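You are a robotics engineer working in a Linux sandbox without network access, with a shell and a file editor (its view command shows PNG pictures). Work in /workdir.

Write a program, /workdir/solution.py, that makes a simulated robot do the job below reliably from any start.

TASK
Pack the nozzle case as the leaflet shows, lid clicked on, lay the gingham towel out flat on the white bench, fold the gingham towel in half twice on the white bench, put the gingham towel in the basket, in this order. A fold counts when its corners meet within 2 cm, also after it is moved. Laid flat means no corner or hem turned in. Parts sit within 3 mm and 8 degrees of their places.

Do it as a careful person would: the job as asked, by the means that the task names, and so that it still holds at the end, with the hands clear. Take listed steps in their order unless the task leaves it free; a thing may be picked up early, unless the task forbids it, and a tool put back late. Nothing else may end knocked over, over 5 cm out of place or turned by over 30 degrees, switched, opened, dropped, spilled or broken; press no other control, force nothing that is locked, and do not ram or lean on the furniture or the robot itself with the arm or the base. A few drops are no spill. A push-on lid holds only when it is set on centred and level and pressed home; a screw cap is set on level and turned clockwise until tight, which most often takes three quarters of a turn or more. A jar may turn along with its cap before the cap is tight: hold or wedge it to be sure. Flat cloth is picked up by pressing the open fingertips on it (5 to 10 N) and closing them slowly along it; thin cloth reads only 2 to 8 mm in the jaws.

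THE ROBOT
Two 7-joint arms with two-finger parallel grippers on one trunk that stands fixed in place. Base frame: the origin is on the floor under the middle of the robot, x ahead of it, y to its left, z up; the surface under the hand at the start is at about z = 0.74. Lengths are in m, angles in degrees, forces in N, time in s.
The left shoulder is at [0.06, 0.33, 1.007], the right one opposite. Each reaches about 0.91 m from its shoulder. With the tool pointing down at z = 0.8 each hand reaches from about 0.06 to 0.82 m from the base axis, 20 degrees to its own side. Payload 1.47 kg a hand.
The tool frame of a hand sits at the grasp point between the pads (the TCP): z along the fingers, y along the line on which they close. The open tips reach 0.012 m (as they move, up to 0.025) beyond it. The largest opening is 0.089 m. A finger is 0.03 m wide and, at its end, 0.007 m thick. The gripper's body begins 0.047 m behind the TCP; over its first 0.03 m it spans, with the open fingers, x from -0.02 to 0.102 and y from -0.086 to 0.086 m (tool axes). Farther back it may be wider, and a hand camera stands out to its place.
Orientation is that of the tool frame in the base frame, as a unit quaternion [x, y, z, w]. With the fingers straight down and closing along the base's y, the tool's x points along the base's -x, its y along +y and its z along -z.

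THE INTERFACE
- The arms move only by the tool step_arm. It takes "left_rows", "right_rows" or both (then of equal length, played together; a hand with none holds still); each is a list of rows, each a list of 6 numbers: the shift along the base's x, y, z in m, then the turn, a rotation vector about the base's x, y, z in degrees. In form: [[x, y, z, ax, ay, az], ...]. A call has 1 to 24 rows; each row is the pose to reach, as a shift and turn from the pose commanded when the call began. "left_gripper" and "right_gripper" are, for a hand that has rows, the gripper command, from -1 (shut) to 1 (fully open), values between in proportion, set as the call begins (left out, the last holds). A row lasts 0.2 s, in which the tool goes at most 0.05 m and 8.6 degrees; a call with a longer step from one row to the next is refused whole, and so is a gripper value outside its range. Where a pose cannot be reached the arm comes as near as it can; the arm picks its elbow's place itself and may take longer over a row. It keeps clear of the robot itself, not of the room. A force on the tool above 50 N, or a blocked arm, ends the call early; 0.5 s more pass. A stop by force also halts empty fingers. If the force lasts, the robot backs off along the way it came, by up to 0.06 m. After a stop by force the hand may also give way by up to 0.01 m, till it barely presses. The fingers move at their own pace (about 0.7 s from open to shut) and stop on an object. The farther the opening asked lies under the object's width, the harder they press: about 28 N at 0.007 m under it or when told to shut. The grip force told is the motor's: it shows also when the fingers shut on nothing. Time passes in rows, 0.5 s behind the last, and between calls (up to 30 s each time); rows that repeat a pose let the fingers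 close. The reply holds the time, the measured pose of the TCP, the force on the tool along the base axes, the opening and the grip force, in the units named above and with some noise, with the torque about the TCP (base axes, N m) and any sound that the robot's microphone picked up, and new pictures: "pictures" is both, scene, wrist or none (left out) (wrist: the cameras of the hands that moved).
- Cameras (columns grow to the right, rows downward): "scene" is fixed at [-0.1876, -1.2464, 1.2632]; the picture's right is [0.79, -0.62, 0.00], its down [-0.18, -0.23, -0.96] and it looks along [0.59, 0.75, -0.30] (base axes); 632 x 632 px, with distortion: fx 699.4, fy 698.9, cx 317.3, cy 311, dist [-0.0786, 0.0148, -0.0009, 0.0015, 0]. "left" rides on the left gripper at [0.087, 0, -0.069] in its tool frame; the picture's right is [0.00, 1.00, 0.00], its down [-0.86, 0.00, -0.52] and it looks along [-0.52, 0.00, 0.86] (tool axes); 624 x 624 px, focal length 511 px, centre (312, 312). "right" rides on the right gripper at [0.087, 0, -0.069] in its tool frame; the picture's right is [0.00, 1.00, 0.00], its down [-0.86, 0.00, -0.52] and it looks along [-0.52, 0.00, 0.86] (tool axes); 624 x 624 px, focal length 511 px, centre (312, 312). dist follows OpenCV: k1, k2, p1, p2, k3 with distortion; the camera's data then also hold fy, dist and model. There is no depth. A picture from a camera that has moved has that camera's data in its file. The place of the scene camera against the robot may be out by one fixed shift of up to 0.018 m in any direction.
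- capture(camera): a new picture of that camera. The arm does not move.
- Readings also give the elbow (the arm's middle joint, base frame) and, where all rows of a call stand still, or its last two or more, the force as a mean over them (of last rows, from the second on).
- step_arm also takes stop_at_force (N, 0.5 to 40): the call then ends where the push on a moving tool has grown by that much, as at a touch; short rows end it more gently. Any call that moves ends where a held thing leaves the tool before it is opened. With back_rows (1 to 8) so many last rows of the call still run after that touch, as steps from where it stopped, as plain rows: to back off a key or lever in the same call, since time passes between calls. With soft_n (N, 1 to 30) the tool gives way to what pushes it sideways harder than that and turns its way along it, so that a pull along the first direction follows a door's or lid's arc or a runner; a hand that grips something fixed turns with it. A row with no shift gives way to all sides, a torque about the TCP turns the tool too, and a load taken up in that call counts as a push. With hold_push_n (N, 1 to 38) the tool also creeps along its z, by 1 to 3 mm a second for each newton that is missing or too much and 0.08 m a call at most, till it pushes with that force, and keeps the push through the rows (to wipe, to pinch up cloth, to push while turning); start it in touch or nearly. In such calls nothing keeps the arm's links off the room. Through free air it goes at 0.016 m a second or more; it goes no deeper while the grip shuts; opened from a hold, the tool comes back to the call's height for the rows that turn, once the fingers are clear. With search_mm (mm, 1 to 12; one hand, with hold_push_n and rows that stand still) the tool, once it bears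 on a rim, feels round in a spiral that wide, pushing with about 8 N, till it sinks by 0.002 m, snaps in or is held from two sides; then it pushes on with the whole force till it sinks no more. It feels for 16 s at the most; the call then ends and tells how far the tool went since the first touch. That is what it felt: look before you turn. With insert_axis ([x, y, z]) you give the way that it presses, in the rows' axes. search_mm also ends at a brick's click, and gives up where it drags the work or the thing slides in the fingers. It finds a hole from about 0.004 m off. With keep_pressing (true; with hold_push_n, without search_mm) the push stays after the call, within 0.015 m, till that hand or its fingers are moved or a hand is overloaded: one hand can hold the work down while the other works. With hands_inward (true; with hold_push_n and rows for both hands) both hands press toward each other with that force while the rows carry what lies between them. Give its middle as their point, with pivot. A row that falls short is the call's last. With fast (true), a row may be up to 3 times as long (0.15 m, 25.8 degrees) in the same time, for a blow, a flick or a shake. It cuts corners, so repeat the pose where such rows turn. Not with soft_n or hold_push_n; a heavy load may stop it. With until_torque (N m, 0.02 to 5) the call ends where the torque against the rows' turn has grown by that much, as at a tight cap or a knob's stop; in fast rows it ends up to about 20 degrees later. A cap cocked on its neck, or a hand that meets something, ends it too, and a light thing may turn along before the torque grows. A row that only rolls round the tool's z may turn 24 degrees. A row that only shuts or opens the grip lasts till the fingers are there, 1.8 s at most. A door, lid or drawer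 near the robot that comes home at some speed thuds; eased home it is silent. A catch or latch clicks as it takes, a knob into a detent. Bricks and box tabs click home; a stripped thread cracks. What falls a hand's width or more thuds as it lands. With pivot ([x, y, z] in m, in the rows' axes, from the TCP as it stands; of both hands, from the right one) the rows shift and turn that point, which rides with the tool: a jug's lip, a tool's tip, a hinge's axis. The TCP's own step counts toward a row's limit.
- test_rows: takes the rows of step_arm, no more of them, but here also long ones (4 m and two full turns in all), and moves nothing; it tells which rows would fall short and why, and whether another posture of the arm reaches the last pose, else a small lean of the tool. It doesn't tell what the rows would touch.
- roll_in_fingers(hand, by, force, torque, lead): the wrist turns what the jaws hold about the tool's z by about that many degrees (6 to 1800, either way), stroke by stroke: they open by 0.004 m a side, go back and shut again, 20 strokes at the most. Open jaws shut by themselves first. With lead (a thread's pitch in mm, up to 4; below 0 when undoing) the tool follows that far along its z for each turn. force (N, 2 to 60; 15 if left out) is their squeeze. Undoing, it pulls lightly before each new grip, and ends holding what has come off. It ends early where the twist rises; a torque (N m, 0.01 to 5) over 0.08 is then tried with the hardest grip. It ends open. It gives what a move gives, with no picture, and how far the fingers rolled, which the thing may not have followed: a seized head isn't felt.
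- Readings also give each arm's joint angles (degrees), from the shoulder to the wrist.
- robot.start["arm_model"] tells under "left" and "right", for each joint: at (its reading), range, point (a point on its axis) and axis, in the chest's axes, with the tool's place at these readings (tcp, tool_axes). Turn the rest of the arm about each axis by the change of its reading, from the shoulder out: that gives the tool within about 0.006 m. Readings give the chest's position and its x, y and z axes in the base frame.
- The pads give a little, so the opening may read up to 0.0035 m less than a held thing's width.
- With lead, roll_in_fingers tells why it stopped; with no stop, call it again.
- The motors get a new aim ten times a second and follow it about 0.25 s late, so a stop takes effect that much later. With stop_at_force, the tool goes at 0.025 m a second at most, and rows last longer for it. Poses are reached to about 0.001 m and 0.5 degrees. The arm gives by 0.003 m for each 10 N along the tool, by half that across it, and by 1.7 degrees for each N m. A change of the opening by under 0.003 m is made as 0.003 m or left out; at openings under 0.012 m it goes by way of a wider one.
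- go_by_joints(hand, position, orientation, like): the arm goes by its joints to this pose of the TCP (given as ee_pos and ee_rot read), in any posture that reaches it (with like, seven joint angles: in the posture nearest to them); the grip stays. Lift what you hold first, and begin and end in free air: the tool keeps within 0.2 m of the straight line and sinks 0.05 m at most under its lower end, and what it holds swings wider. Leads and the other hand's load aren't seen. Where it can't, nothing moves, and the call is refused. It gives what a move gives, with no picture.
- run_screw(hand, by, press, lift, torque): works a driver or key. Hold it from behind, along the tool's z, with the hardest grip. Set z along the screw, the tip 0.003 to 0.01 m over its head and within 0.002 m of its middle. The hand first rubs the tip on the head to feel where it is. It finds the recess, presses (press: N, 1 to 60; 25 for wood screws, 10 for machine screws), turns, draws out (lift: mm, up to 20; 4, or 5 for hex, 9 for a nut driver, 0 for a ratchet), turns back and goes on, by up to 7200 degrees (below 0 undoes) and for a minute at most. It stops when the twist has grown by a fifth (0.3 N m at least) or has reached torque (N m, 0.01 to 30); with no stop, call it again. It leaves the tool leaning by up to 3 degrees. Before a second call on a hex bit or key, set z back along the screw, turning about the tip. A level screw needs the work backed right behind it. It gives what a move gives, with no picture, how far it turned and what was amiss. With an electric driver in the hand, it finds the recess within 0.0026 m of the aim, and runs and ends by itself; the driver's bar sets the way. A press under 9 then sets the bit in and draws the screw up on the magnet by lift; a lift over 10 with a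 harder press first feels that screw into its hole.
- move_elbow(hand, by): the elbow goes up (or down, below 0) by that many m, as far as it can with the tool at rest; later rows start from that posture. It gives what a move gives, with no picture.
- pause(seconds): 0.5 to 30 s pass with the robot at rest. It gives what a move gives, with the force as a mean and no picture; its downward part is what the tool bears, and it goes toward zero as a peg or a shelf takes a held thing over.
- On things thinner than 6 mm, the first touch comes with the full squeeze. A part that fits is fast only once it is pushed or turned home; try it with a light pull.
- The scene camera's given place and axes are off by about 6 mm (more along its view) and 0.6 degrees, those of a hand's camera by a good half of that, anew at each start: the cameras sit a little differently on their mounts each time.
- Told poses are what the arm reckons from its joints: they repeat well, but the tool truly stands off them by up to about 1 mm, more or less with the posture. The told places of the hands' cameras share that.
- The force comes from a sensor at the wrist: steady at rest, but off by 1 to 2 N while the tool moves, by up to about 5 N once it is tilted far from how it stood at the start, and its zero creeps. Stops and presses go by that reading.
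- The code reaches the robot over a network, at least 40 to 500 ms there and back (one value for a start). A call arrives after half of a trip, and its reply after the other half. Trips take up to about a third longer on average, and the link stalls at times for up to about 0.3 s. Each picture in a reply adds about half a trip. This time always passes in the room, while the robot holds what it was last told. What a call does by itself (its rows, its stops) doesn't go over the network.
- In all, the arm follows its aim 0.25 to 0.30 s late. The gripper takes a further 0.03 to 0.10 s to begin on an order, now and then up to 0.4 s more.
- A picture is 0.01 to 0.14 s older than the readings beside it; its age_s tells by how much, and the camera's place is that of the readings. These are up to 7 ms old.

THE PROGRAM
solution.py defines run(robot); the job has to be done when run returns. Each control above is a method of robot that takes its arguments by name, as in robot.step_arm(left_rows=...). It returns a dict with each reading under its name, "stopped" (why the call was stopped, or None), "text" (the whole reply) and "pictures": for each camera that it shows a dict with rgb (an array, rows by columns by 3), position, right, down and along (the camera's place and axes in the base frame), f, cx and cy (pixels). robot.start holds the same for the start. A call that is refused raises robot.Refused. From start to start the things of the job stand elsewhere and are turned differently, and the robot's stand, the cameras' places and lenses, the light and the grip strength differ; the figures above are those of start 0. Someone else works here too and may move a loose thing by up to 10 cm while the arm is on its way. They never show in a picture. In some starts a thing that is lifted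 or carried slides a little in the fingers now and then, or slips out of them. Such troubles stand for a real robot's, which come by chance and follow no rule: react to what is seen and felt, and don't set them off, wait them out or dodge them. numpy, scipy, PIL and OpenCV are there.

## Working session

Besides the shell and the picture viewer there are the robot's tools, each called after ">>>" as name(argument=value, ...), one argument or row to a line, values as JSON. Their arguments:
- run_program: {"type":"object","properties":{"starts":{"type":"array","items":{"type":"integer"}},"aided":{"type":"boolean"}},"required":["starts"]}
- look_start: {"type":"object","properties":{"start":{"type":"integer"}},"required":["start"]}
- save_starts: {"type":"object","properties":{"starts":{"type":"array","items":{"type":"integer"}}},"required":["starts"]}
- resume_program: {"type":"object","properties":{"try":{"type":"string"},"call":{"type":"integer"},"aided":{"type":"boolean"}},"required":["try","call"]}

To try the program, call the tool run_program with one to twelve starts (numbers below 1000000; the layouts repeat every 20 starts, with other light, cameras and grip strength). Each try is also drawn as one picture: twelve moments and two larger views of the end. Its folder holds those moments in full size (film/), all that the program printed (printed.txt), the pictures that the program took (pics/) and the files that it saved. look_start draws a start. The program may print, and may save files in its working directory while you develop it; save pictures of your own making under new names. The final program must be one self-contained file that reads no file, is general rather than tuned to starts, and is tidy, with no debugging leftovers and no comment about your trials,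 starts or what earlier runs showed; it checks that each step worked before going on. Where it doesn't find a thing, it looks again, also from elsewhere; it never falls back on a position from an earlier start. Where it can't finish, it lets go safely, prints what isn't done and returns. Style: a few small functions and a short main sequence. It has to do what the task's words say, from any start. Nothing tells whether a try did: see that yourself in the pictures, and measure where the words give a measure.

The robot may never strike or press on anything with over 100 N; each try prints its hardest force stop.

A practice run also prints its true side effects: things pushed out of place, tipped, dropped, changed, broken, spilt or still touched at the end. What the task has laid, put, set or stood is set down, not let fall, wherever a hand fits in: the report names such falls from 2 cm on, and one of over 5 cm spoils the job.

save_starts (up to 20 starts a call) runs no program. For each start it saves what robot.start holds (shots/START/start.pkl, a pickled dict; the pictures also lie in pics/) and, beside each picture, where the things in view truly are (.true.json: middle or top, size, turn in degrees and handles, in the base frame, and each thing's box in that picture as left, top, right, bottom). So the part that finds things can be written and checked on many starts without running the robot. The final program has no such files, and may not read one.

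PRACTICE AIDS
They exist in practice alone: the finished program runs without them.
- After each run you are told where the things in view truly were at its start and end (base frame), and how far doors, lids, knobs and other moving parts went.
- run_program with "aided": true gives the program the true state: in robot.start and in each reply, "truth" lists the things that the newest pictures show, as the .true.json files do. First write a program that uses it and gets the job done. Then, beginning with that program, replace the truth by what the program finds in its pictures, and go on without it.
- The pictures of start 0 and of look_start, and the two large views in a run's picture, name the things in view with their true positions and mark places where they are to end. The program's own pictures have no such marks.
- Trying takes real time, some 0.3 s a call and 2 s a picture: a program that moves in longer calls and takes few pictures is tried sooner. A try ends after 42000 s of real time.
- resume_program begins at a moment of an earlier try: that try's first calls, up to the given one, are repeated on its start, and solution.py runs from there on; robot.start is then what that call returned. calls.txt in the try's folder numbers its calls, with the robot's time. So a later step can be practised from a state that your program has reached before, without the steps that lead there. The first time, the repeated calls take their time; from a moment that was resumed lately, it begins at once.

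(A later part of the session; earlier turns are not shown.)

```bash
cd /workdir && wc -l src/*.py && cat src/e_towel.py
```

```text
   91 src/a_head.py
  138 src/b_arms.py
  283 src/c_case.py
  136 src/d_see.py
  594 src/e_towel.py
   28 src/z_main.py
 1270 total
# ---------------------------------------------------------------- handling cloth (a grip: each hand's fingertip pose)

FINGER, CLOTH = 0.0245, BENCH + 0.005
HEAP = 0.6  # a towel that covers less than this share of its area counts as a heap
SHY = 0.01  # the flat towel lies this far off the middle, away from the basket
GIVE = 0.0015  # a pressing hand gives this far towards the other side
HANDLE = 0.5  # the folded towel is carried by this share of its crease, from the near end
OUTER = {"left": 1, "right": -1}
NEAR, FAR = 1, -1
AHEAD, ASIDE = np.eye(2)
TIP = {"left": (-0.001, -0.013), "right": (0.003, 0.008)}


def by_tips(hand, p, lift=0.0):
    """The pose of the TCP that puts the fingertips at a pose, or that much short of it."""
    tips = p[:3] - rotation(p).apply([0, 0, lift])
    q = leaned(hand, np.r_[tips - rotation(p).apply([0, 0, FINGER]), p[3:]])
    return np.r_[tips - rotation(q).apply([0, 0, FINGER]), q[3:]]


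def leaning(grip, lean, way):
    """The grip with the wrists leaned ahead of the fingertips along a way."""
    return {hand: np.r_[p[:4], lean * unit(heading(-way) - p[3])] for hand, p in grip.items()}


def reach(arms, grip, lifts, **options):
    return arms.move({hand: [by_tips(hand, p, lift) for lift in lifts] for hand, p in grip.items()}, **options)


def middle_of(grip):
    return np.mean(list(grip.values()), 0)[:2]


def carry(arms, grip, stops, **options):
    """Moves the hands as one through stops: x, y and z of their middle, and its turn. Returns the new grip."""
    middle = np.mean(list(grip.values()), 0)[:3]
    way = np.array([np.r_[middle, 0], *stops])
    way = np.vstack([np.linspace(a, b, int(abs(b[3] - a[3]) / 14) + 2)[1:] for a, b in zip(way, way[1:])])
    turns = Rotation.from_euler("z", way[:, 3:], degrees=True)
    paths = {hand: np.c_[way[:, :3] + turns.apply(p[:3] - middle), way[:, 3] + p[3], np.tile(p[4:], (len(way), 1))]
             for hand, p in grip.items()}
    arms.move({hand: [by_tips(hand, p) for p in path] for hand, path in paths.items()}, **options)
    return {hand: path[-1] for hand, path in paths.items()}


def overview(arms, bench):
    """The left hand's view of the whole free space, with the right hand out of its way."""
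    arms.move({"left": overhead("left", (bench.front + 0.11, bench.middle), 1.3),
               "right": pose((max(bench.front + 0.12, 0.4), bench.middle - 0.46), 0.92)}, width=WIDE)
    arms.raise_elbow()
    for hand in BOTH:
        arms.unwind(hand)
    return arms.look("left")


def survey(arms, bench):
    """A view of the towel and its shape; the left hand then comes down well ahead of its shoulder."""
    view = overview(arms, bench)
    shape = towel_shape(view)
    if shape is None:
        shape, view = look_around(arms, (bench.front + 0.2, bench.middle), 0.5, towel_shape, "towel", "left")
    arms.move({"left": pose((max(bench.front + 0.2, 0.44), bench.middle + 0.15), 0.95)})
    return view, shape


def find_bench(arms):
    """Measures the free space; from then on the left elbow stays this side of the basket's far rim."""
    bench = Bench(0.3, 0.05, 0.25)
    for _ in range(4):
        guess, bench = bench, free_bench(overview(arms, bench))
        if bench is None:
            bench = look_around(arms, np.add(guess[:2], [0.2, 0]), 0.5, free_bench, "towel", "left")[0]
        if np.abs(np.subtract(guess, bench)[:2]).max() < 0.03:
            break
    arms.elbow_limit = bench.middle + bench.half + BASKET[0] - 0.06
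    return bench


def hover(arms, grip, width, shift_of):
    """Brings the open hands over their spots and corrects these by a close look."""
    reach(arms, grip, [0.08], width=width)
    arms.hold(grip, pictures="wrist")
    for hand, p in grip.items():
        shift = shift_of(hand, arms.view(hand))
        if shift is None:
            raise Setback("the towel is not where it was seen")
        p[:2] += shift


def touch_down(arms, grip, **options):
    """Lowers the fingertips gently; tells whether they got down without meeting anything."""
    reach(arms, grip, [0.047], **options)
    reach(arms, grip, [0], step=0.005, stop_at_force=4)
    return max(arms.at(hand)[2] - p[2] for hand, p in grip.items()) < FINGER + 0.012


def knead(arms, grip, widths, push=6, rows=1):
    """Keeps the fingertips pressed on the cloth while they go slowly through a series of openings."""
    arms.hold(grip, rows=3, hold_push_n=push)
    for width in widths:
        arms.hold(grip, rows=rows + (width == 0), hold_push_n=push, width=width)


def pinch(arms, grip, widths, push=6):
    """Draws the cloth up between the open fingertips."""
    if not touch_down(arms, grip):
        raise Setback("something is in the way")
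    knead(arms, grip, widths, push)


def release(arms, grip, width=0.028):
    """Opens the fingers, draws them back off the cloth and raises the hands upright."""
    arms.hold(grip, width=width)
    back = {hand: by_tips(hand, p, 0.025) for hand, p in grip.items()}
    arms.move({hand: [p, pose(p, p[2] + 0.06, p[3])] for hand, p in back.items()})


def lift_clear(arms):
    arms.hold(BOTH, width=0.04)
    arms.move({hand: pose(p, max(p[2], 0.87), p[3]) for hand, p in zip(BOTH, map(arms.at, BOTH))})


def put_down(arms, bench):
    """Draws whatever cloth still hangs from the hands down onto the bench and lets go of it."""
    grip = {hand: pose(p, p[2], p[3]) for hand, p in zip(BOTH, map(arms.at, BOTH))
            if 0.0005 < arms.opening(hand) < 0.015 and p[2] > BENCH + 0.06}
    if len(grip) == 1:
        (hand,), (other,) = grip, set(BOTH) - set(grip)
        arms.move({other: pose((max(bench.front + 0.12, 0.4), bench.middle + 0.42 * OUTER[other]), 1.0)}, width=0.04)
        way = [(0.24, 0.0, 1.3), (0.24, -0.17, 1.26), (0.12, 0.16, 0.85), (0.1, 0.19, 0.78)]
        arms.move({hand: [pose((bench.front + x, bench.middle + y * OUTER[hand]), z) for x, y, z in way]}, step=0.04)
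    elif grip:
        apart = np.abs(grip["left"] - grip["right"])
        way, length = (-AHEAD, 0.285) if apart[1] > apart[0] else (ASIDE, 0.2)
        lay(arms, grip, length, [bench.front + 0.18, bench.middle] + 0.42 * length * way, way)
    lift_clear(arms)


def stretch(arms, grip):
    """Moves the hands apart till the edge between them is just taut."""
    def pull():
        arms.hold(BOTH, rows=3)
        return (arms.last["right_contact_force"][1] - arms.last["left_contact_force"][1]) / 2

    def spaced(gap):
        return {hand: np.r_[p[0], middle_of(grip)[1] + OUTER[hand] * gap / 2, p[2:]] for hand, p in grip.items()}
    slack = pull()
    reach(arms, spaced(0.48), [0], step=0.01, stop_at_force=3)
    gap = arms.at("left")[1] - arms.at("right")[1]
    while pull() - slack > 1.2 and gap > 0.2:
        gap -= 0.008
        reach(arms, spaced(gap), [0])
    return spaced(gap)


def lay(arms, grip, length, end, way, drag=0.02, height=0.007, run_up=0.05):
    """Lands the foot of the hanging cloth and draws it out flat along a way, the hands ending at end."""
    grip = carry(arms, grip, [(*end - (length + drag + run_up) * way, BENCH + length + 0.03, 0)], step=0.04, rest=2)
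    stops = [(length + drag - 0.02, length - 0.015), (0.04, height + 0.018), (0, height)]
    return carry(arms, grip, [(*end - back * way, BENCH + up, 0) for back, up in stops], step=0.04)


# ---------------------------------------------------------------- spreading and folding the towel

def hem(shape, side):
    """The near or far hem: its corner for each hand, and its turn."""
    left, right = shape.corners[[0, 1] if side == NEAR else [3, 2]]
    return {"left": left, "right": right}, heading(left - right) - 90


def inside(bench, shape, side, across, along):
    """A grip that closes across the hem, inside both of its corners and clear of what stands beside them."""
    corners, turn = hem(shape, side)
    grip = {}
    for hand, corner in corners.items():
        inset = max(along, OUTER[hand] * (corner[1] - bench.middle) - bench.half + 0.018)
        spot = corner + side * across * unit(turn) - OUTER[hand] * inset * unit(turn + 90)
        grip[hand] = pose(spot, CLOTH, 180 - 90 * OUTER[hand] + turn)
    if grip["left"][1] - grip["right"][1] < 0.23:
        raise Setback("the towel leaves no room for both hands")
    return grip


def flaw(shape, side):
    """How much is turned in along the near or far hem."""
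    first = 0 if side == NEAR else 2
    return max(shape.blunt[first:first + 2].max(), (TOWEL[0] - shape.sides[first]) / 3)


def is_flat(shape, tolerance):
    full_size = shape.sides[[1, 3]].min() > TOWEL[1] - tolerance and shape.area > 0.97
    return full_size and max(flaw(shape, NEAR), flaw(shape, FAR)) < tolerance


def spread(arms, bench, shape, side, flip):
    """Hangs the towel from the corners of a hem and lays it down, turned over or not; returns where that hem ends."""
    corners, turn = hem(shape, side)
    heaped = shape.area < HEAP
    if heaped:
        grip, turn = {hand: pose(corner + TIP[hand], CLOTH) for hand, corner in corners.items()}, 0
        if grip["left"][1] - grip["right"][1] < 0.19:
            raise Setback("the towel leaves no room for both hands")
    else:
        grip = inside(bench, shape, side, 0.01, 0.01)
    hover(arms, grip, 0.04, lambda hand, view: corner_shift(view, corners[hand], turn + OUTER[hand] * (90 + 45 * side)))
    pinch(arms, grip, (0.028, 0.016, 0))
    if min(map(arms.opening, BOTH)) < 0.001:
        raise Setback("missed a corner")
    gap = np.linalg.norm(grip["left"][:2] - grip["right"][:2]) - 0.02
    high = {hand: pose((bench.front + 0.22, bench.middle + OUTER[hand] * gap / 2), 1.075, p[3] - turn, -15 * heaped)
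            for hand, p in grip.items()}
    arms.move({hand: [by_tips(hand, grip[hand], 0.05), by_tips(hand, high[hand])] for hand in BOTH})
    grip = stretch(arms, high)
    if min(map(arms.opening, BOTH)) < 0.0008:
        raise Setback("a corner slipped out")
    bunched = (grip["left"][1] - grip["right"][1] < 0.41) * np.sign(arms.opening("right") - arms.opening("left"))
    way = side if flip else -side
    end = (max(bench.front + 0.325, 0.555) if way > 0 else bench.front + 0.055, bench.middle - SHY + 0.033 * bunched)
    release(arms, lay(arms, grip, 0.285, np.array(end), way * AHEAD))
    return -way


def slide(arms, grip, shifts, step):
    """Presses the shut fingertips on the cloth and slides it along, each hand by its own shift."""
    if not touch_down(arms, grip, width=0):
        raise Setback("something is in the way")
    arms.hold(BOTH, rows=3, hold_push_n=5)
    ends = {hand: arms.at(hand) + np.r_[shift, 0, 0, 0, 0] for hand, shift in zip(BOTH, shifts)}
    arms.move(ends, step=step, hold_push_n=5)
    arms.rise(BOTH, 0.08)


def centre(arms, bench, shape):
    """Slides the towel back if, at its full size, it is too close to what stands around it; returns its shape."""
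    far, left = shape.corners.max(0)
    off = np.array([bench.front + 0.345 - far, bench.middle - SHY + TOWEL[0] / 2 - left])
    if off[0] > -0.012 and off[1] < 0.02 and left < bench.middle + bench.half - 0.006:
        return shape
    slide(arms, inside(bench, shape, NEAR, 0.05, shape.sides[0] / 2 - 0.14), (off, off), 0.012)
    return survey(arms, bench)[1]


def square(arms, bench, shape):
    """Pulls the weave along the diagonal that spreading leaves short, till that is the longer; returns the shape."""
    for _ in range(3):
        longer = np.diff(np.linalg.norm(shape.corners[:2] - shape.corners[2:], axis=1))[0]
        if longer > 0.017:
            break
        grip = {hand: inside(bench, shape, side, 0.03, 0.035)[hand] for hand, side in zip(BOTH, (FAR, NEAR))}
        pull = np.clip(0.011 - 0.5 * longer, 0.0095, 0.013)
        slide(arms, grip, (pull * np.array([0.8, 0.84]), -pull * np.array([0.3, 0.84])), 0.004)
        shape = survey(arms, bench)[1]
    return shape


def iron(arms, bench, shape, side):
    """Strokes the corners of a hem outwards, just over the cloth, and presses them flat."""
    ends = inside(bench, shape, side, 0.0, 0.009 - np.clip(TOWEL[0] - 0.01 - shape.sides[1 - side], 0, 0.03))
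    if touch_down(arms, inside(bench, shape, side, 0.06, 0.05), width=0):
        reach(arms, ends, [-0.001], step=0.015)
        arms.hold(BOTH, rows=4, hold_push_n=8)
    arms.rise(BOTH, 0.075)


def open_side(arms, bench, shape, side):
    """Strokes along a hem to turn back the right side where it lies folded over; the left hand pins the towel."""
    short = min(TOWEL[0] - shape.sides[1 - side], 0.06)
    start, end = (inside(bench, shape, side, 0.02, along) for along in (short + 0.02, 0.012 - short))
    if touch_down(arms, start, width=0):
        arms.hold(LEFT, rows=4, hold_push_n=10, keep_pressing=True)
        arms.hold(RIGHT, rows=3, hold_push_n=3)
        stroke = {"right": arms.at("right") + end["right"] - start["right"]}
        arms.move(stroke, step=0.005, hold_push_n=3, stop_at_force=11)
    arms.rise(BOTH, 0.08, width=0.012)


def knead_corner(arms, shape, index, inset, widths, z=BENCH + 0.002):
    """Works a corner between two fingertips on its diagonal, the outer one on its very tip."""
    hand, side = ("left", "right", "right", "left")[index], NEAR if index < 2 else FAR
    corner, outward = shape.corners[index], hem(shape, side)[1] + OUTER[hand] * (90 + 45 * side)
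    spot = corner - inset * unit(outward) + 0.004 * OUTER[hand] * side * unit(outward + 90)
    grip = {hand: pose(spot, CLOTH, wrap(outward + 90, 180, 180))}
    hover(arms, grip, widths[0], lambda _, view: corner_shift(view, corner, outward, z))
    if touch_down(arms, grip):
        knead(arms, grip, widths[1:], rows=3)
    reach(arms, grip, [0.08])


def smooth(arms, bench, sides):
    """Pulls pleats and flaps out of the corners of these hems and irons them; returns the towel's shape."""
    shape = survey(arms, bench)[1]
    if shape.area < 0.75:
        return shape
    pleated = [index for side in sides for index in (1 - side, 2 - side) if shape.blunt[index] > 0.012]
    for index in pleated:
        knead_corner(arms, shape, index, 0.034, (0.044, 0.059, 0.074, WIDE))
        shape = survey(arms, bench)[1]
    for side in sides:
        before = 0
        while before + 0.008 < shape.sides[1 - side] < TOWEL[0] - 0.019:
            before = shape.sides[1 - side]
            open_side(arms, bench, centre(arms, bench, shape), side)
            shape = survey(arms, bench)[1]
    for side in sides:
        iron(arms, bench, shape, side)
    return survey(arms, bench)[1]


def flatten(arms, bench):
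    """Spreads and smooths the towel till it lies flat; a hem that stays tucked under is turned to the top."""
    shape, held, flip = survey(arms, bench)[1], FAR, True
    for tolerance in np.linspace(0.013, 0.023, 7):
        try:
            heaped, tucked = shape.area < HEAP, flaw(shape, -held) > max(0.02, flaw(shape, held))
            flip = heaped or not flip and (tucked or tolerance > 0.019)
            side = NEAR if heaped else held if flip else -held
            held = spread(arms, bench, centre(arms, bench, shape) if side == FAR else shape, side, flip)
            shape = smooth(arms, bench, [-held] if flip else [held, -held])
            if not flip and shape.blunt.max() > 0.012:
                shape = smooth(arms, bench, [NEAR if shape.blunt.argmax() < 2 else FAR])
            if not flip and is_flat(shape, tolerance):
                # Spreading leaves the far left corner curled up; arching it the other way takes that out.
                shape = square(arms, bench, centre(arms, bench, shape))
                return knead_corner(arms, shape, 3, 0.024, (0.044, 0.034, 0.024, 0.044), BENCH + 0.012)
        except Setback:
            put_down(arms, bench)
            shape = survey(arms, bench)[1]
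    raise Setback("the towel does not lie flat")


def beside(grip):
    """The grip with each hand upright and well out to its own side."""
    return {hand: pose(p[:2] + 0.11 * OUTER[hand] * ASIDE, p[2], p[3]) for hand, p in grip.items()}


def over_middle(arms, view, shape):
    """Brings the left hand over the near end of the towel's middle line and the right one over its far end."""
    near, far = middle_line(shape)
    turn = heading(far - near)
    grip = {"left": pose(near + 0.024 * unit(turn), CLOTH, 180 + turn),
            "right": pose(far - 0.024 * unit(turn), CLOTH, 360 + turn)}
    grip["right"][4:] = leaned("right", grip["right"] + [0, 0, FINGER, 0, 0, 0], out=turn)[4:]
    reach(arms, beside(grip), [0.13], width=0.043)
    hover(arms, grip, 0.043, lambda hand, close: weave_shift(close, view, grip[hand][:2]))
    return {hand: p + [0, OUTER[hand] * GIVE, 0, 0, 0, 0] for hand, p in grip.items()}, turn


def check_hold(arms, grip, least):
    """Lifts the pinched cloth a little; if a hand holds less than its least thickness, both smooth it down again."""
    reach(arms, grip, [0.02], step=0.02)
    if any(arms.opening(hand) < thickness for hand, thickness in zip(BOTH, least)):
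        reach(arms, grip, [0], step=0.01)
        knead(arms, grip, np.arange(0.014, 0.07, 0.012), 8)
        reach(arms, grip, [0.07])
        reach(arms, beside(grip), [0.12])
        raise Setback("missed a layer of the towel")


def fold_once(arms, bench, view, shape):
    """Lifts the towel across its middle so that it hangs double, turns it a quarter and lays it down, crease near."""
    (grip, turn), length = over_middle(arms, view, shape), TOWEL[0] / 2 - 0.02
    pinch(arms, grip, (0.031, 0.018, 0), 8)
    check_hold(arms, grip, (0.001, 0.001))
    room, top = bench.half - TOWEL[1] / 2 - 0.02, BENCH + length + 0.035
    end = np.clip([0.36, 0.04], [bench.front + 0.07, bench.middle - room], [bench.front + 0.1, bench.middle - 0.015])
    stops = [(*middle_of(grip), top, -20 - turn), (bench.front + 0.22, end[1], top, -90 - turn)]
    grip = carry(arms, grip, stops, step=0.035)
    release(arms, lay(arms, leaning(grip, 55, -end), length, end, -AHEAD, height=0.015, run_up=0.03), 0.02)


def take_corners(arms, corner, turn, sweep):
    """Scoops up both layers of a raised edge just short of its far corner; returns where that corner is.

    The lower finger skims the bench; with a sweep the upper one comes in from further out, for layers that gape.
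    """
    spot = corner - 0.032 * unit(turn)
    grip = leaning({"left": pose(spot, BENCH, 180 + turn)}, 30, unit(turn + 90))
    widths = (0.07, 0.05, 0.03, 0.015, 0)[not sweep:]
    hover(arms, grip, widths[0], lambda _, view: corner_shift(view, corner, turn + 25 + 60 * sweep, BENCH + 0.005))
    for width in widths:
        stage = {"left": grip["left"] + np.r_[sweep * width * unit(turn - 90), max(width / 4 + 0.0055, 0.008), 0, 0, 0]}
        if width == widths[0]:
            touch_down(arms, stage)
        else:
            reach(arms, stage, [0], width=width, rest=1)
    return corner + grip["left"][:2] - spot


def pinch_near_end(arms, shape, across, yaw, push):
    """The right hand pinches the near end of the towel's left side, with the left hand out of its way."""
    near, far = shape.corners[[0, 3]]
    turn = heading(far - near)
    grip = {"right": pose(near + 0.008 * unit(turn) + across * unit(turn - 90), CLOTH, yaw + turn)}
    arms.move({"left": pose(far + 0.08 * ASIDE, 0.95), "right": pose(near - 0.12 * ASIDE, 0.92, yaw + turn)})
    hover(arms, grip, 0.04, lambda _, view: corner_shift(view, near, turn + 135, BENCH + 0.008))
    pinch(arms, grip, (0.028, 0.016, 0), push)
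    return grip


def raise_side(arms, shape, grip, slope, swing):
    """Raises the pinched end of the left side and swings it to the right, both about the far end."""
    near, far = shape.corners[[0, 3]]
    turn, (back, up) = heading(far - near), (shape.sides[3] - 0.014) * unit(slope)
    raised = pose(far - back * unit(turn + swing), BENCH + up - 0.005, grip["right"][3] + swing)
    reach(arms, leaning({"right": raised}, 20, unit(turn - 110)), [0], step=0.03)
    return raised


def give_up(arms, grip, why):
    """The right hand lays the pinched end back where it took it, and both hands withdraw."""
    arms.move({"left": pose(arms.at("left")[:2] + 0.04 * ASIDE, 0.95)}, width=0.05)
    reach(arms, grip, [0.01], step=0.025)
    release(arms, grip)
    raise Setback(why)


def take_side(arms, shape):
    """Takes the left side of the once folded towel at both ends; returns where its far corner is."""
    far, turn = shape.corners[3], heading(shape.corners[3] - shape.corners[0])
    grip, corner = pinch_near_end(arms, shape, 0.013, 360, 10), far + 0.014 * unit(turn + 140)
    if arms.opening("right") > 0.003:
        raise_side(arms, shape, grip, 35, 20)
        with suppress(Setback):
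            for sweep in (0, 0.25, 0.25):
                corner = take_corners(arms, corner, turn + 20, sweep)
                if arms.opening("left") > 0.0024:
                    return corner
                arms.hold(LEFT, width=0.04)
    else:
        knead(arms, grip, (0.016, 0.028, 0.04), 8)
    give_up(arms, grip, "missed a layer of the towel")


def along_side(near, far, inward, up, leans, pitch):
    """The grip on both ends of a side, so far to its left and so high, the wrists leaned to the right and back."""
    turn = heading(far - near)
    ends = np.array([far - 0.026 * unit(turn), near + 0.015 * unit(turn)]) + np.outer(inward, unit(turn + 90))
    return {hand: np.r_[end, BENCH + up, turn + yaw, way * pitch, way * lean]
            for hand, end, yaw, way, lean in zip(BOTH, ends, (180, 360), (-1, 1), leans)}


def turn_over(arms, near, far, spare):
    """Draws the towel's right side to near and far, and brings the held side over onto it; returns the grip.

    The left hand stays short by spare, and by as much again as a deep grip has drawn the towel too far.
    """
    turn = heading(far - near)
    for stop in [(0.22, 0.13, (-15, 25), 0), (0.13 + spare, 0.105, (0, 20), 10), (0.077 + spare, 0.07, (5, 15), 10)]:
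        reach(arms, along_side(near, far, *stop), [0], step=0.025)
    arms.hold(BOTH, pictures="wrist")
    near, far = near - 0.015 * (AHEAD - ASIDE), far - 0.015 * AHEAD
    near_shift = corner_shift(arms.view("right"), near, turn - 135, BENCH + 0.008, 0.06)
    far_shift = corner_shift(arms.view("left"), far, turn - 45, BENCH + 0.004, 0.06)
    if near_shift is None or far_shift is None:
        raise Setback("the towel is not where it was seen")
    far, spare = far + far_shift, spare + np.clip(far_shift[1] + 0.001, -0.004, 0.01)
    near = far + np.linalg.norm(far - far_shift - near) * unit(heading(near + near_shift - far))
    reach(arms, along_side(near, far, (0.045 + spare, 0.045), 0.04, (45, 30), 20), [0], step=0.015)
    return along_side(near, far, (0.024 + 0.7 * spare, 0.012), 0.017, (45, 30), 20)


def draw_even(arms, grip, stripe):
    """Draws the far corners out till the stripe at the towel's middle rolls up the crease; tells if it is not past."""
    turn = grip["left"][3] - 180
    for _ in range(5):
        reach(arms, grip, [0], step=0.015, pictures="wrist")
        seen = stripe_at_crest(arms.view("left"), grip["left"][:2], turn)
        ahead = 0 if seen is None else wrap(seen + stripe - 0.26, 0.15, 1)
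        if ahead > -0.15:
            break
        grip["left"][:2] -= 0.004 * unit(turn + 90)
    return ahead < 0.24


def fold_again(arms, bench, view, shape):
    """Turns the left half of the folded towel over like a page and sets its corners on the right ones."""
    near, far = middle_line(shape)
    stripe = red_stripe(view, 0.85 * near + 0.15 * far, heading(far - near), BENCH + 0.008, 0.024)
    far = np.array([max(take_side(arms, shape)[0], 0.545), min(bench.middle, 0.02)])
    for spare in (0, 0.009, 0.018):
        grip = turn_over(arms, far + shape.corners[0] - shape.corners[3], far, spare)
        if draw_even(arms, grip, stripe):
            break
    release(arms, {hand: p + [0, 0, 0.004, 0, 0, 0] for hand, p in grip.items()}, 0.018)
    reach(arms, beside(grip), [0.13])
    turn = grip["left"][3] - 180
    pat(arms, grip["left"][:2] + 0.035 * unit(turn - 42), turn - 45)


def pat(arms, corner, outward):
    """Strokes the corners that lie on each other outwards and presses them flat."""
    start, end = ({"left": pose(corner - inset * unit(outward), BENCH + 0.013, outward + 270)} for inset in (0.06, 0.02))
    reach(arms, start, [0.08], width=0)
    if touch_down(arms, start):
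        reach(arms, end, [0], step=0.015)
        arms.hold(LEFT, rows=8, hold_push_n=8)
    arms.rise(LEFT, 0.075)


def folds_in(shape):
    """How often the towel is folded, going by its sides; None if it is neither flat nor neatly folded."""
    for folds, size in enumerate([TOWEL, TOWEL[::-1] / [1, 2], TOWEL[::-1] / 2]):
        if np.abs(shape.sides - np.tile(size, 2)).max() < 0.03:
            return folds


def fold_twice(arms, bench):
    for _ in range(7):
        view, shape = survey(arms, bench)
        folds = folds_in(shape)
        if folds == 2:
            return
        if folds is None:
            flatten(arms, bench)
            continue
        try:
            (fold_once, fold_again)[folds](arms, bench, view, shape)
        except Setback:
            put_down(arms, bench)
    raise Setback("the folds do not come out right")


def squeeze_crease(arms, edge, yaw):
    """Takes the raised crease by its faces; where it jams flat across the jaws, again at another slant."""
    grips = [{"left": np.r_[edge, yaw, 25, lean]} for lean in (30, 45, 15)]
    reach(arms, grips[0], [0.08], width=0.06)
    reach(arms, grips[0], [0.02])
    for grip in grips:
        if arms.opening("left") < 0.035:
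            arms.hold(LEFT, width=0.035)
        reach(arms, grip, [-0.025], step=0.008, stop_at_force=4)
        for width in (0.035, 0.02, 0):
            arms.hold(LEFT, width=width)
        if arms.opening("left") < 0.007:
            break
    return arms.opening("left") > 0.002


def hand_over(arms, edge, raised, turn):
    """Both hands bring the crease down level, and the right one lets go of it; returns the left one's grip."""
    span = np.linalg.norm(raised[:3] - edge) - 0.005
    grip = {"left": pose(edge, BENCH + 0.03, 180 + turn)}
    level = leaning({"right": pose(edge[:2] - span * unit(turn - 8), BENCH + 0.04, raised[3])}, 20, unit(turn - 170))
    reach(arms, {**leaning(grip, 25, ASIDE), **level}, [0], step=0.02)
    arms.hold(RIGHT, width=0.028)
    back = by_tips("right", level["right"], 0.03)
    arms.move({"right": [back, back + [0, -0.08, 0.02, 0, 0, 0], pose(back[:2] + [0.03, -0.2], 0.88, 270)]})
    return grip


def take_crease(arms, shape):
    """The right hand raises the closed corner, so that the left one can take the crease; returns its grip."""
    far, turn = shape.corners[3], heading(shape.corners[3] - shape.corners[0])
    corner = pinch_near_end(arms, shape, 0.008, 405, 6)
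    if arms.opening("right") < 0.002:
        give_up(arms, corner, "missed the corner")
    raised = raise_side(arms, shape, corner, 30, 0)
    edge = HANDLE * np.r_[far, BENCH] + (1 - HANDLE) * raised[:3]
    if not squeeze_crease(arms, edge, 180 + turn):
        give_up(arms, corner, "missed the crease")
    return hand_over(arms, edge, raised, turn)


def to_basket(arms, grip, basket):
    """Draws the folded towel by its crease low over the basket's rim and lays it on the bottom."""
    way, turn = unit(basket[2] + 90), basket[2] + 180 - grip["left"][3]
    middle = basket[:2] + (HANDLE - 0.5) * TOWEL[0] / 2 * unit(basket[2])
    stops = [(*middle_of(grip), BENCH + 0.02, 0), (*middle - 0.23 * way, BENCH + 0.03, turn)]
    grip = carry(arms, leaning(grip, 0, way), stops, step=0.025)
    stops = [(-0.15, 0.1), (-0.04, 0.1), (0.028, 0.035), (0.038, 0.015)]
    grip = carry(arms, grip, [(*middle + along * way, BENCH + up, 0) for along, up in stops], step=0.02)
    arms.hold(LEFT, width=0.028)
    # On its way up the rear finger tips the upright crease over forwards.
    carry(arms, grip, [(*middle + along * way, BENCH + up, 0) for along, up in [(0.05, 0.03), (0.068, 0.058)]], step=0.02)
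    arms.rise(LEFT, 0.05)


def stow(arms, bench):
    """Brings the folded towel into the basket and looks whether it lies within the rim."""
    for _ in range(4):
        arms.hold(LEFT, width=WIDE)
        basket, view = look_around(arms, (bench.front + 0.17, bench.middle + 0.39), 0.52, find_basket, "basket", "left")
        if lies_in(towel_shape(view, BENCH + 0.012), basket):
            return
        shape = survey(arms, bench)[1]
        if folds_in(shape) != 2:
            raise Setback("the towel does not lie folded on the bench or in the basket")
        try:
            to_basket(arms, take_crease(arms, shape), basket)
        except Setback:
            lift_clear(arms)
    raise Setback("the towel does not come along")
```

```bash
cd /workdir && cat src/a_head.py src/b_arms.py src/d_see.py src/z_main.py; head -40 runs/136_start1932/log.txt
```

```text
"""Packs the nozzle case, then spreads the gingham towel, folds it twice and lays it in the basket."""
from collections import namedtuple
from contextlib import suppress
from itertools import product

import cv2
import numpy as np
from scipy.ndimage import map_coordinates
from scipy.spatial.transform import Rotation

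BENCH = 0.74
WIDE = 0.089
BOTH, LEFT, RIGHT = ("left", "right"), ("left",), ("right",)
SHOULDER = {"left": np.array([0.06, 0.33, 1.007]), "right": np.array([0.06, -0.33, 1.007])}
MOUNT = np.array([0.0, -0.0388, -0.104])


class Setback(Exception):
    """A step did not go as planned; the caller looks again and tries anew."""


# ---------------------------------------------------------------- geometry

def unit(angle):
    return np.stack([np.cos(np.radians(angle)), np.sin(np.radians(angle))], -1)


def heading(v):
    return np.degrees(np.arctan2(v[1], v[0]))


def wrap(angle, about=0.0, period=360.0):
    return about + (angle - about + period / 2) % period - period / 2


def at_height(xy, z):
    return np.concatenate([xy, np.broadcast_to(z, np.shape(xy)[:-1])[..., None]], -1)


def pose(xy, z, yaw=180.0, pitch=0.0):
    """Tool pose; the camera faces towards yaw, and a pitch of -31 makes it look straight down."""
    return np.array([xy[0], xy[1], z, yaw, pitch, 0.0])


def rotation(p):
    return Rotation.from_euler("ZYX", [p[3], -p[4], p[5]], degrees=True) * Rotation.from_quat([0, 1, 0, 0])


def strain(hand, p, elbow_limit=1.0):
    """1 where a pose is too far out, -1 where it folds the arm up or puts its elbow too far left, else 0."""
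    along = rotation(p).apply([0, 0, 1])
    wrist = p[:3] - 0.247 * along - SHOULDER[hand]
    if np.hypot(wrist @ along, np.linalg.norm(np.cross(wrist, along)) - 0.076) > (0.64 if p[2] < 0.8 else 0.63):
        return 1
    out = np.linalg.norm(wrist[:2])
    span = np.hypot(out - 0.076, wrist[2])
    upper_arm = np.arctan2(wrist[2], out - 0.076) + np.arccos(np.clip((span - 0.035 / span) / 0.594, -1, 1))
    elbow = SHOULDER[hand][1] + 0.297 * np.cos(upper_arm) * wrist[1] / out
    return -int(p[2] > 0.9 and out < 0.26 or 0.82 < p[2] < 1.15 and elbow > elbow_limit)


def leaned(hand, p, elbow_limit=1.0, out=None):
    """The pose with the tool leaned as far as the arm needs to reach it, from the shoulder or along a heading."""
    way, out = strain(hand, p, elbow_limit), heading(p[:2] - SHOULDER[hand][:2]) if out is None else out
    for lean in range(0, 50, 2):
        q = p + np.r_[0, 0, 0, 0, way * lean * unit(out - p[3])]
        if strain(hand, q, elbow_limit) * way <= 0:
            break
    return q


def overhead(hand, xy, z):
    """The pose in which the hand's camera looks at a point of the bench from this height, straight down if it can."""
    for slant in range(0, 32, 3):
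        p = pose(np.add(xy, [(z - BENCH) * np.tan(np.radians(slant)), 0]), z, 180, slant - 31)
        p[:3] -= rotation(p).apply([0.087, 0, -0.069])
        if strain(hand, p) >= 0:
            break
    return p


def search(score, guess, span, steps=7, rounds=5):
    """Coarse-to-fine grid search; returns the best parameters and their score."""
    grid = np.array(list(product(np.linspace(-1, 1, steps), repeat=len(guess))))
    for level in range(rounds):
        tries = guess + grid * span * (2.5 / steps) ** level
        scores = score(tries)
        guess = tries[np.argmax(scores)]
    return guess, scores.max()


# ---------------------------------------------------------------- cameras and arms

class View:
    """One picture of a hand camera, which stands off the TCP by mount (in the camera's axes)."""

    def __init__(self, picture, tcp, mount):
        self.rgb = picture["rgb"].astype(np.float32)
        self.grey = self.rgb.mean(2)
        self.axes = np.array([picture["right"], picture["down"], picture["along"]])
        self.position = tcp + mount @ self.axes
        self.f, self.centre = picture["f"], np.array([picture["cx"], picture["cy"]]) - 0.5

    def project(self, points):
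        local = (points - self.position) @ self.axes.T
        return self.f * local[..., :2] / np.maximum(local[..., 2:], 1e-3) + self.centre

    def sees(self, points, margin=0):
        return np.all(np.abs(self.project(points) - self.centre) < self.centre - margin, -1)

    def sample(self, image, points):
        pixels = self.project(points)
        return map_coordinates(image, [pixels[..., 1], pixels[..., 0]], order=1, mode="nearest")

    def on_plane(self, pixels, z):
        rays = at_height((pixels - self.centre) / self.f, 1.0) @ self.axes
        return self.position[:2] + rays[..., :2] * (z - self.position[2]) / np.minimum(rays[..., 2:], -1e-3)


def fit_mount(picture, tcp, turn):
    """Where the hand's camera really sits, from the outline of the wide open fingers."""
    view, along = View(picture, tcp, MOUNT), np.linspace(0.15, 0.9, 12)[:, None]
    edge = np.array([-0.015, 0.045, 0.012]) + np.vstack([along * [0.03, 0, 0], along * [0, 0, -0.012]])
    edge = np.vstack([edge, edge * [1, -1, 1]])
    outward = np.tile(np.repeat([[0, 0, 1.0], [-1, 0, 0]], 12, 0), (2, 1))
    points = np.array([tcp + turn.apply(edge + outward * d / 1000) for d in (0.4, 1.2, 4, -0.4, -1.2, -4)])
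    dark = np.median(view.sample(view.grey, tcp + turn.apply(edge * [0.3, 1, 0])))
    light = np.clip((view.grey - dark) / (dark + 30), 0.2, 1.2)

    def score(mounts):
        values = view.sample(light, points - ((mounts - MOUNT) @ view.axes)[:, None, None])
        return (values[:, :3] - values[:, 3:]).mean((1, 2))
    return search(score, MOUNT, np.array([0.008, 0.008, 0.014]), steps=9)


class Arms:
    """Absolute poses and calibrated pictures on top of the robot's relative rows."""

    def __init__(self, robot):
        self.robot, self.last = robot, robot.start
        self.yaw = {"left": 180 + self.last["left_joint angles"][6], "right": 180 - self.last["right_joint angles"][6]}
        self.mount = {hand: (MOUNT, 0.0) for hand in BOTH}
        self.elbow_limit = 0.385
        for hand in BOTH:
            if hand in self.last["pictures"]:
                self.view(hand)

    def at(self, hand):
        turn = Rotation.from_quat(self.last[hand + "_ee_rot"]) * Rotation.from_quat([0, 1, 0, 0]).inv()
        yaw, pitch, roll = turn.as_euler("ZYX", degrees=True)
        return np.r_[self.last[hand + "_ee_pos"], wrap(yaw, self.yaw[hand]), -pitch, roll]

    def opening(self, hand):
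        return self.last[hand + "_opening"]

    def view(self, hand):
        picture, here = self.last["pictures"][hand], self.at(hand)
        if self.opening(hand) > WIDE - 0.001 and self.mount[hand][1] < 0.9:
            self.mount[hand] = max(self.mount[hand], fit_mount(picture, here[:3], rotation(here)), key=lambda m: m[1])
        return View(picture, here[:3], self.mount[hand][0])

    def look(self, hand):
        self.hold([hand], pictures="wrist")
        return self.view(hand)

    def play(self, rows, width=None, **options):
        """Plays equally long lists of poses; tells whether a touch that was asked for ended them."""
        call = dict(options)
        for hand, poses in rows.items():
            here = self.at(hand)
            call[hand + "_rows"] = [
                np.r_[p[:3] - here[:3], (rotation(p) * rotation(here).inv()).as_rotvec(degrees=True)].tolist()
                for p in poses]
            if width is not None:
                call[hand + "_gripper"] = float(np.clip(2 * width / WIDE - 1, -1, 1))
        self.last = self.robot.step_arm(**call)
        self.yaw.update({hand: self.at(hand)[3] for hand in rows})
        stop = self.last["stopped"]
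        if stop and "stop_at_force" in options and "changed by" in stop:
            return True
        if stop and not ("hold_push_n" in options and "held thing" in stop):
            raise Setback(stop)
        off = max(np.linalg.norm(self.at(hand)[:3] - poses[-1][:3]) for hand, poses in rows.items())
        if off > 0.015 and "hold_push_n" not in options:
            raise Setback("a pose was out of reach")
        return False

    def raise_elbow(self):
        """Brings the left elbow back over its arm, where it is clear of the wall."""
        if abs(self.last["left_joint angles"][2]) > 20:
            self.last = self.robot.move_elbow(hand="left", by=0.2)

    def unwind(self, hand):
        """Takes the twist out of an upper arm that has wound itself up; for a hand in free air at a yaw of 180."""
        joints, here = self.last[hand + "_joint angles"], self.at(hand)
        if abs(joints[2]) > 40:
            swing = float(wrap(joints[0] + joints[2]))
            with suppress(self.robot.Refused):
                self.last = self.robot.go_by_joints(hand=hand, position=here[:3].tolist(),
                                                    orientation=rotation(here).as_quat().tolist(),
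                                                    like=[swing, -15, 0, joints[3], 0, joints[5], swing])

    def move(self, paths, step=0.048, rest=0, **options):
        """Moves one or both hands in straight lines through a pose or a list of poses, minding the left elbow."""
        ways = {hand: [self.at(hand)] + [leaned(hand, p, self.elbow_limit) for p in np.atleast_2d(path)]
                for hand, path in paths.items()}
        rows = {hand: [] for hand in ways}
        for leg in range(1, len(next(iter(ways.values())))):
            spans = [way[leg] - way[leg - 1] for way in ways.values()]
            count = max(max(np.linalg.norm(s[:3]) / step, np.linalg.norm(s[3:]) / 7.0) for s in spans)
            for hand, way in ways.items():
                rows[hand] += list(np.linspace(way[leg - 1], way[leg], max(int(np.ceil(count)), 1) + 1)[1:])
        rows = {hand: poses + poses[-1:] * rest for hand, poses in rows.items()}
        near_wall = "left" in rows and self.elbow_limit < 0.5 and self.opening("left") > 0.03 and step > 0.04
        part = 5 if near_wall else 24
        for first in range(0, len(next(iter(rows.values()))), part):
            if "left" in rows and self.last["left_elbow"][1] > 0.385:
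                self.raise_elbow()
            if self.play({hand: poses[first:first + part] for hand, poses in rows.items()}, **options):
                return True
        return False

    def rise(self, hands, by, **options):
        return self.move({hand: self.at(hand) + [0, 0, by, 0, 0, 0] for hand in hands}, **options)

    def hold(self, hands, rows=1, **options):
        return self.play({hand: [self.at(hand)] * rows for hand in hands}, **options)


# ---------------------------------------------------------------- seeing the bench, the towel and the basket

TOWEL = np.array([0.473, 0.312])
BASKET, RIM = np.array([0.231, 0.306]), 0.785
CRAMPED = 0.213  # nearer than this, the bench is too close to the trunk to work on
Bench = namedtuple("Bench", "front middle half")


def disc(mm):
    return cv2.getStructuringElement(cv2.MORPH_ELLIPSE, (2 * mm + 1, 2 * mm + 1))


class Plan:
    """A view redrawn from straight above, one pixel a millimetre, with x down the rows."""

    def __init__(self, view, centre=None, half=(300, 330), z=BENCH + 0.002):
        self.origin = (view.position[:2] + [0.04, 0] if centre is None else centre) - np.array(half) / 1000
        points = at_height(self.origin + np.mgrid[:2 * half[0] + 1, :2 * half[1] + 1].transpose(1, 2, 0) / 1000, z)
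        white = np.median(view.rgb[view.grey > np.percentile(view.grey, 85)], 0)
        pixels = np.float32(view.project(points))
        rgb = cv2.remap(view.rgb / white, pixels, None, cv2.INTER_LINEAR, borderValue=(0.7,) * 3)
        red, green, blue = np.log(cv2.GaussianBlur(rgb, (0, 0), 1) + 0.06).transpose(2, 0, 1)
        self.grey, self.brown = (red + green + blue) / 3, green - blue
        self.pink = np.minimum(red - green, (red + 2 * blue) / 3 - green + 0.03)

    def towel(self):
        red = cv2.dilate(cv2.erode(np.uint8(self.pink > 0.26), disc(1)), disc(22))
        return cv2.morphologyEx(red * (self.pink > 0.075), cv2.MORPH_CLOSE, disc(14))

    def outline(self, mask):
        """The outline of the largest patch of a mask, in the base frame; None if there is none to speak of."""
        outlines = cv2.findContours(np.uint8(mask), cv2.RETR_EXTERNAL, cv2.CHAIN_APPROX_NONE)[0]
        outlines = [outline for outline in outlines if cv2.contourArea(outline) > 0.01 * mask.size]
        return self.origin + max(outlines, key=cv2.contourArea)[:, 0, ::-1] / 1000 if outlines else None


def free_bench(view):
    """The bench's front edge, and the middle and half the width of the free space around the towel, or None."""
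    plan = Plan(view)
    towel = plan.towel()
    if plan.outline(towel) is None:
        return None
    middle = int(np.nonzero(towel)[1].mean())
    profile = np.median(np.exp(plan.grey[:, max(middle - 120, 0):middle + 120]), 1)
    front = np.argmax(profile[6:350] - profile[:344]) + 3
    grey = cv2.GaussianBlur(plan.grey, (0, 0), 1)
    edges = (np.abs(2 * grey - np.roll(grey, 4, 1) - np.roll(grey, -4, 1)) > 0.12) > cv2.dilate(towel, disc(25))
    taken = np.r_[0, np.flatnonzero(edges[front + 40:front + 340].sum(0) > 8), len(grey.T)]
    right, left = plan.origin[1] + np.array([taken[taken <= middle].max(), taken[taken > middle].min()]) / 1000
    return Bench(max(plan.origin[0] + front / 1000, CRAMPED), (left + right) / 2, (left - right) / 2)


def find_basket(view):
    """The middle of the basket and the heading of its length; None unless all of it is seen."""
    plan = Plan(view, z=RIM)
    outline = plan.outline(cv2.morphologyEx(np.uint8(plan.brown > 0.2), cv2.MORPH_OPEN, disc(2)))
    if outline is not None:
        centre, size, angle = cv2.minAreaRect(np.float32(outline))
        if np.all(np.abs(np.sort(size) - BASKET) < 0.015):
            return np.r_[centre, wrap(angle + 90 * (size[0] < size[1]), period=180)]


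Shape = namedtuple("Shape", "outline corners sides blunt area")


def towel_shape(view, z=BENCH + 0.002):
    """The towel's corners (near left, near right, far right, far left), the sides after them and how blunt they are."""
    plan = Plan(view, z=z)
    outline = plan.outline(plan.towel())
    if outline is None:
        return None
    outwards = wrap(cv2.minAreaRect(np.float32(outline))[2], period=90) + np.array([135, 225, 315, 45])
    corners = outline[np.argmax(outline @ unit(outwards).T, 0)]
    blunt = []
    for corner, outward in zip(corners, outwards):
        around = outline[np.linalg.norm(outline - corner, axis=1) < 0.06] - corner
        blunt.append((around @ unit(outward + np.array([-45, 45])).T).max(0).sum() / np.sqrt(2))
    sides = np.linalg.norm(np.roll(corners, -1, 0) - corners, axis=1)
    return Shape(outline, corners, sides, np.array(blunt), cv2.contourArea(np.float32(outline)) / TOWEL.prod())


def lies_in(shape, basket):
    if shape is None or shape.area < 0.16:
        return False
    return np.all(np.abs((shape.outline - basket[:2]) @ unit(basket[2] + np.array([90, 0])).T) < BASKET / 2 + 0.004)


def middle_line(shape):
    """The near and far ends of the line half way between the towel's left and right sides."""
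    near, far = shape.corners[:2].mean(0), shape.corners[2:].mean(0)
    axes, length = unit(heading(far - near) + np.array([0, 90])), np.linalg.norm(far - near)
    local = (shape.outline - near) @ axes.T
    local = local[np.abs(local[:, 0] / length - 0.5) < 0.4]
    line = np.mean([np.polyfit(*local[local[:, 1] * side > 0].T, 1) for side in (-1, 1)], 0)
    return [near + np.array([along, np.polyval(line, along)]) @ axes for along in (0, length)]


def corner_shift(close, corner, outward, z=BENCH + 0.002, within=0.025):
    """How far a corner of the towel lies off its expected place in a close view; None if it is not there."""
    plan = Plan(close, corner, (int(1000 * within) + 35,) * 2, z)
    outline = plan.outline(plan.towel())
    if outline is not None:
        astray = np.maximum(np.linalg.norm(outline - corner, axis=1) - within - 0.005, 0)
        out = (outline - corner) @ unit(outward) - astray / 2
        shift = outline[out > out.max() - 0.0015].mean(0) - corner
        return shift if np.linalg.norm(shift) < within else None


def weave_shift(close, far, spot):
    """How far the checks at a spot of a far view lie off it in a close view; None unless the two agree."""
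    fit = cv2.matchTemplate(Plan(close, spot, (41, 41)).pink, Plan(far, spot, (30, 30)).pink, cv2.TM_CCOEFF_NORMED)
    return (np.array(np.unravel_index(fit.argmax(), fit.shape)) - 11) / 1000 if fit.max() > 0.55 else None


def red_stripe(view, start, turn, z, period):
    """Where the first red stripe lies to the right of a line through start, as a share of the pattern's period."""
    out = np.arange(0.002, 0.05, 0.0005)
    points = start + out[:, None, None] * unit(turn - 90) + np.linspace(-0.015, 0.015, 31)[:, None] * unit(turn)
    red = view.sample(np.log(view.rgb[..., 0] + 10) - np.log(view.rgb[..., 1] + 10), at_height(points, z)).mean(1)

    def score(tries):
        return np.corrcoef(red, np.cos(2 * np.pi * (out / tries[:, :1] - tries[:, 1:])))[0, 1:]
    return search(score, np.array([period, 0]), np.array([0.2 * period, 0.5]), steps=15, rounds=3)[0][1]


def stripe_at_crest(view, tips, turn):
    """The same for the crest of the loop that a half turned over makes, left of the fingertips; None if not seen."""
    plan, axes = Plan(view, tips + 0.07 * unit(turn + 90), (70, 110), BENCH + 0.025), unit(turn + np.array([0, 90]))
    outline = plan.outline(plan.towel())
    along, left = np.zeros((2, 0)) if outline is None else axes @ (outline - tips).T
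    crest = (left > 0.05) & (np.abs(along + 0.005) < 0.015)
    if crest.sum() > 20:
        slope, offset = np.polyfit(along[crest] + 0.005, left[crest], 1)
        return red_stripe(view, tips + [-0.005, offset] @ axes, turn + np.degrees(slope), BENCH + 0.025, 0.038)


# ---------------------------------------------------------------- the job

def attempt(step, recover, arms, *args, tries=3):
    """Runs a step; after a setback the hands let go safely and the step begins anew with a look."""
    for left in reversed(range(tries)):
        try:
            return step(arms, *args)
        except (Setback, arms.robot.Refused):
            recover(arms)
            if not left:
                raise


def run(robot):
    arms = Arms(robot)
    to_do = ["pack the nozzles", "click the lid on", "lay the towel flat", "fold it twice", "put it in the basket"]
    try:
        case = attempt(pack_nozzles, stand_down, arms)
        to_do.pop(0)
        attempt(close_lid, stand_down, arms, case)
        to_do.pop(0)
        bench = attempt(find_bench, lift_clear, arms)
        for step in (flatten, fold_twice, stow):
            attempt(step, lift_clear, arms, bench, tries=2)
            to_do.pop(0)
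        print("The case is packed and shut, and the towel lies folded in the basket.")
    except (Setback, robot.Refused) as trouble:
        print(f"Stopped: {trouble}. Not done: {', '.join(to_do)}.")
    5.2 r[0.4497, -0.3298, 0.8997]y150 F[-0.1, 0.0, 0.1] o88.9 e[0.06, -0.3, 1.3]   
    6.9 l[0.3864, 0.0372, 1.0918]y34 F[-0.1, -0.1, 0.1] o88.9 e[0.07, 0.31, 1.3] r[0.445, -0.3449, 0.9039]y155 F[0.0, 0.0, 0.2] o88.9 e[0.06, -0.3, 1.3] w0.089  
    8.5 l[0.3831, 0.0405, 1.115]y67 F[-0.2, -0.1, 0.4] o88.9 e[0.05, 0.32, 1.3] r[0.4383, -0.3599, 0.9077]y161 F[-0.1, 0.2, 0.3] o88.9 e[0.05, -0.3, 1.3] w0.089  
    10.2 l[0.3794, 0.0428, 1.1387]y100 F[-0.4, 0.0, -0.4] o88.9 e[0.01, 0.34, 1.3] r[0.4331, -0.3743, 0.9109]y167 F[0.1, 0.0, 0.0] o88.9 e[0.04, -0.3, 1.3] w0.089  
    11.9 l[0.376, 0.0458, 1.1626]y133 F[-0.3, 0.1, -0.9] o88.9 e[-0.04, 0.34, 1.29] r[0.4279, -0.3891, 0.9146]y173 F[0.1, 0.1, 0.2] o88.9 e[0.04, -0.3, 1.3] w0.089  
    13.5 l[0.3728, 0.0489, 1.1866]y167 F[0.3, 0.2, -1.4] o88.9 e[-0.07, 0.32, 1.27] r[0.4218, -0.4042, 0.9183]y177 F[0.0, 0.2, 0.1] o88.9 e[0.04, -0.3, 1.3] w0.089  
    14.6 l[0.371, 0.0499, 1.1967]y180 F[0.3, 0.0, -1.6] o88.9 e[-0.08, 0.3, 1.27] r[0.4205, -0.4098, 0.9204]y180 F[-0.1, 0.0, 0.1] o88.9 e[0.04, -0.3, 1.3] w0.089  
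LOOK 001_left_overview t= 17.1 real=14 mountq 0.90
     TRUE nozzle case [0.605, -0.347, 0.76] -91.0 tilt 0 [0.744, 0.777]
     TRUE large piping nozzle [0.521, -0.281, 0.764] -91.0 tilt 0 [0.744, 0.784]
     TRUE large piping nozzle [0.455, -0.323, 0.764] -91.0 tilt 0 [0.744, 0.784]
     TRUE large piping nozzle [0.52, -0.367, 0.764] -91.0 tilt 0 [0.744, 0.784]
     TRUE large piping nozzle [0.454, -0.409, 0.764] -91.0 tilt 0 [0.744, 0.784]
     TRUE small piping nozzle [0.456, -0.28, 0.759] -91.0 tilt 0 [0.744, 0.775]
     TRUE small piping nozzle [0.52, -0.324, 0.759] -91.0 tilt 0 [0.744, 0.775]
     TRUE small piping nozzle [0.455, -0.366, 0.759] -91.0 tilt 0 [0.744, 0.775]
     TRUE small piping nozzle [0.519, -0.41, 0.759] -91.0 tilt 0 [0.744, 0.775]
     TRUE nozzle case lid [0.69, -0.348, 0.769] -91.0 tilt 0 [0.744, 0.795]
     TRUE towel [[0.541, -0.002, 0.741], [0.623, -0.15, 0.745], [0.474, -0.132, 0.741], [0.517, 0.143, 0.761]] top 0.811 open 0.21
  > free_bench () = (0.3479 0.0109 0.2555)
    19.1 l[0.4183, 0.0113, 1.1969]y180 F[0.4, 0.2, -1.5] o88.9 e[0.04, 0.34, 1.3] r[0.4676, -0.4496, 0.9198]y180 F[0.0, 0.1, 0.1] o88.9 e[0.09, -0.33, 1.3] w0.089  
LOOK 002_left_overview t= 20.8 real=17 mountq 0.90
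  > free_bench () = (0.3483 0.0108 0.2560)
STEP flatten 20.8
    21.8 l[0.4194, 0.0105, 1.1967]y180 F[0.3, 0.2, -1.4] o88.9 e[0.04, 0.34, 1.3] r[0.468, -0.4487, 0.9197]y180 F[-0.2, 0.1, 0.0] o88.9 e[0.09, -0.33, 1.3] w0.089  
LOOK 003_left_overview t= 22.7 real=19 mountq 0.90
    24.5 l[0.5118, 0.1182, 1.021]y180 F[0.1, -0.2, -0.1] o88.9 e[0.1, 0.31, 1.3]   
    25.5 l[0.5493, 0.1605, 0.9504]y180 F[-0.1, -0.1, 0.2] o88.9 e[0.15, 0.29, 1.29]   
STATE start [280, 159, 315, 31] [13, 11, 7, 16] 0.212
    28.0 l[0.5281, 0.142, 0.8771]y180 F[0.0, -0.1, 0.1] o40.5 e[0.16, 0.27, 1.28] r[0.4776, -0.2159, 0.8696]y180 F[-0.1, 0.0, 0.2] o39.6 e[0.12, -0.32, 1.3] w0.040  
    29.0 l[0.5212, 0.1347, 0.8498]y180 F[0.1, -0.2, 0.3] o40.5 e[0.17, 0.26, 1.28] r[0.4809, -0.1207, 0.8494]y180 F[-0.2, 0.0, 0.0] o39.6 e[0.16, -0.31, 1.29] w0.040  
  > corner_shift ( [0.522  0.1476] 135) = [-0.0092  0.0003]
  > corner_shift ( [ 0.478  -0.1294] -135) = None
MISS spread the towel is not where it was seen
STEP put_down 30.7
    31.7 l[0.5211, 0.1348, 0.8499]y180 F[-0.1, -0.1, 0.1] o40.5 e[0.17, 0.26, 1.28] r[0.4809, -0.1203, 0.8493]y180 F[-0.1, 0.1, 0.2] o39.6 e[0.16, -0.31, 1.29] w0.040  
    32.7 l[0.5207, 0.1349, 0.8703]y180 F[0.2, -0.3, 0.0] o40.5 e[0.16, 0.27, 1.28] r[0.4804, -0.1197, 0.87]y180 F[-0.1, 0.1, 0.0] o39.6 e[0.15, -0.31, 1.29]   
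    34.4 l[0.457, 0.0571, 1.0742]y180 F[0.1, 0.0, -1.1] o88.9 e[0.06, 0.34, 1.3] r[0.4728, -0.3266, 0.9017]y180 F[-0.2, -0.1, 0.1] o88.4 e[0.08, -0.32, 1.3] w0.089  
    35.6 l[0.42, 0.0113, 1.1947]y180 F[0.6, -0.1, -1.5] o88.9 e[0.05, 0.35, 1.3] r[0.4687, -0.4494, 0.9199]y180 F[0.1, 0.4, 0.3] o88.4 e[0.09, -0.33, 1.3] w0.089  
LOOK 004_left_overview t= 36.5 real=32 mountq 0.90
```

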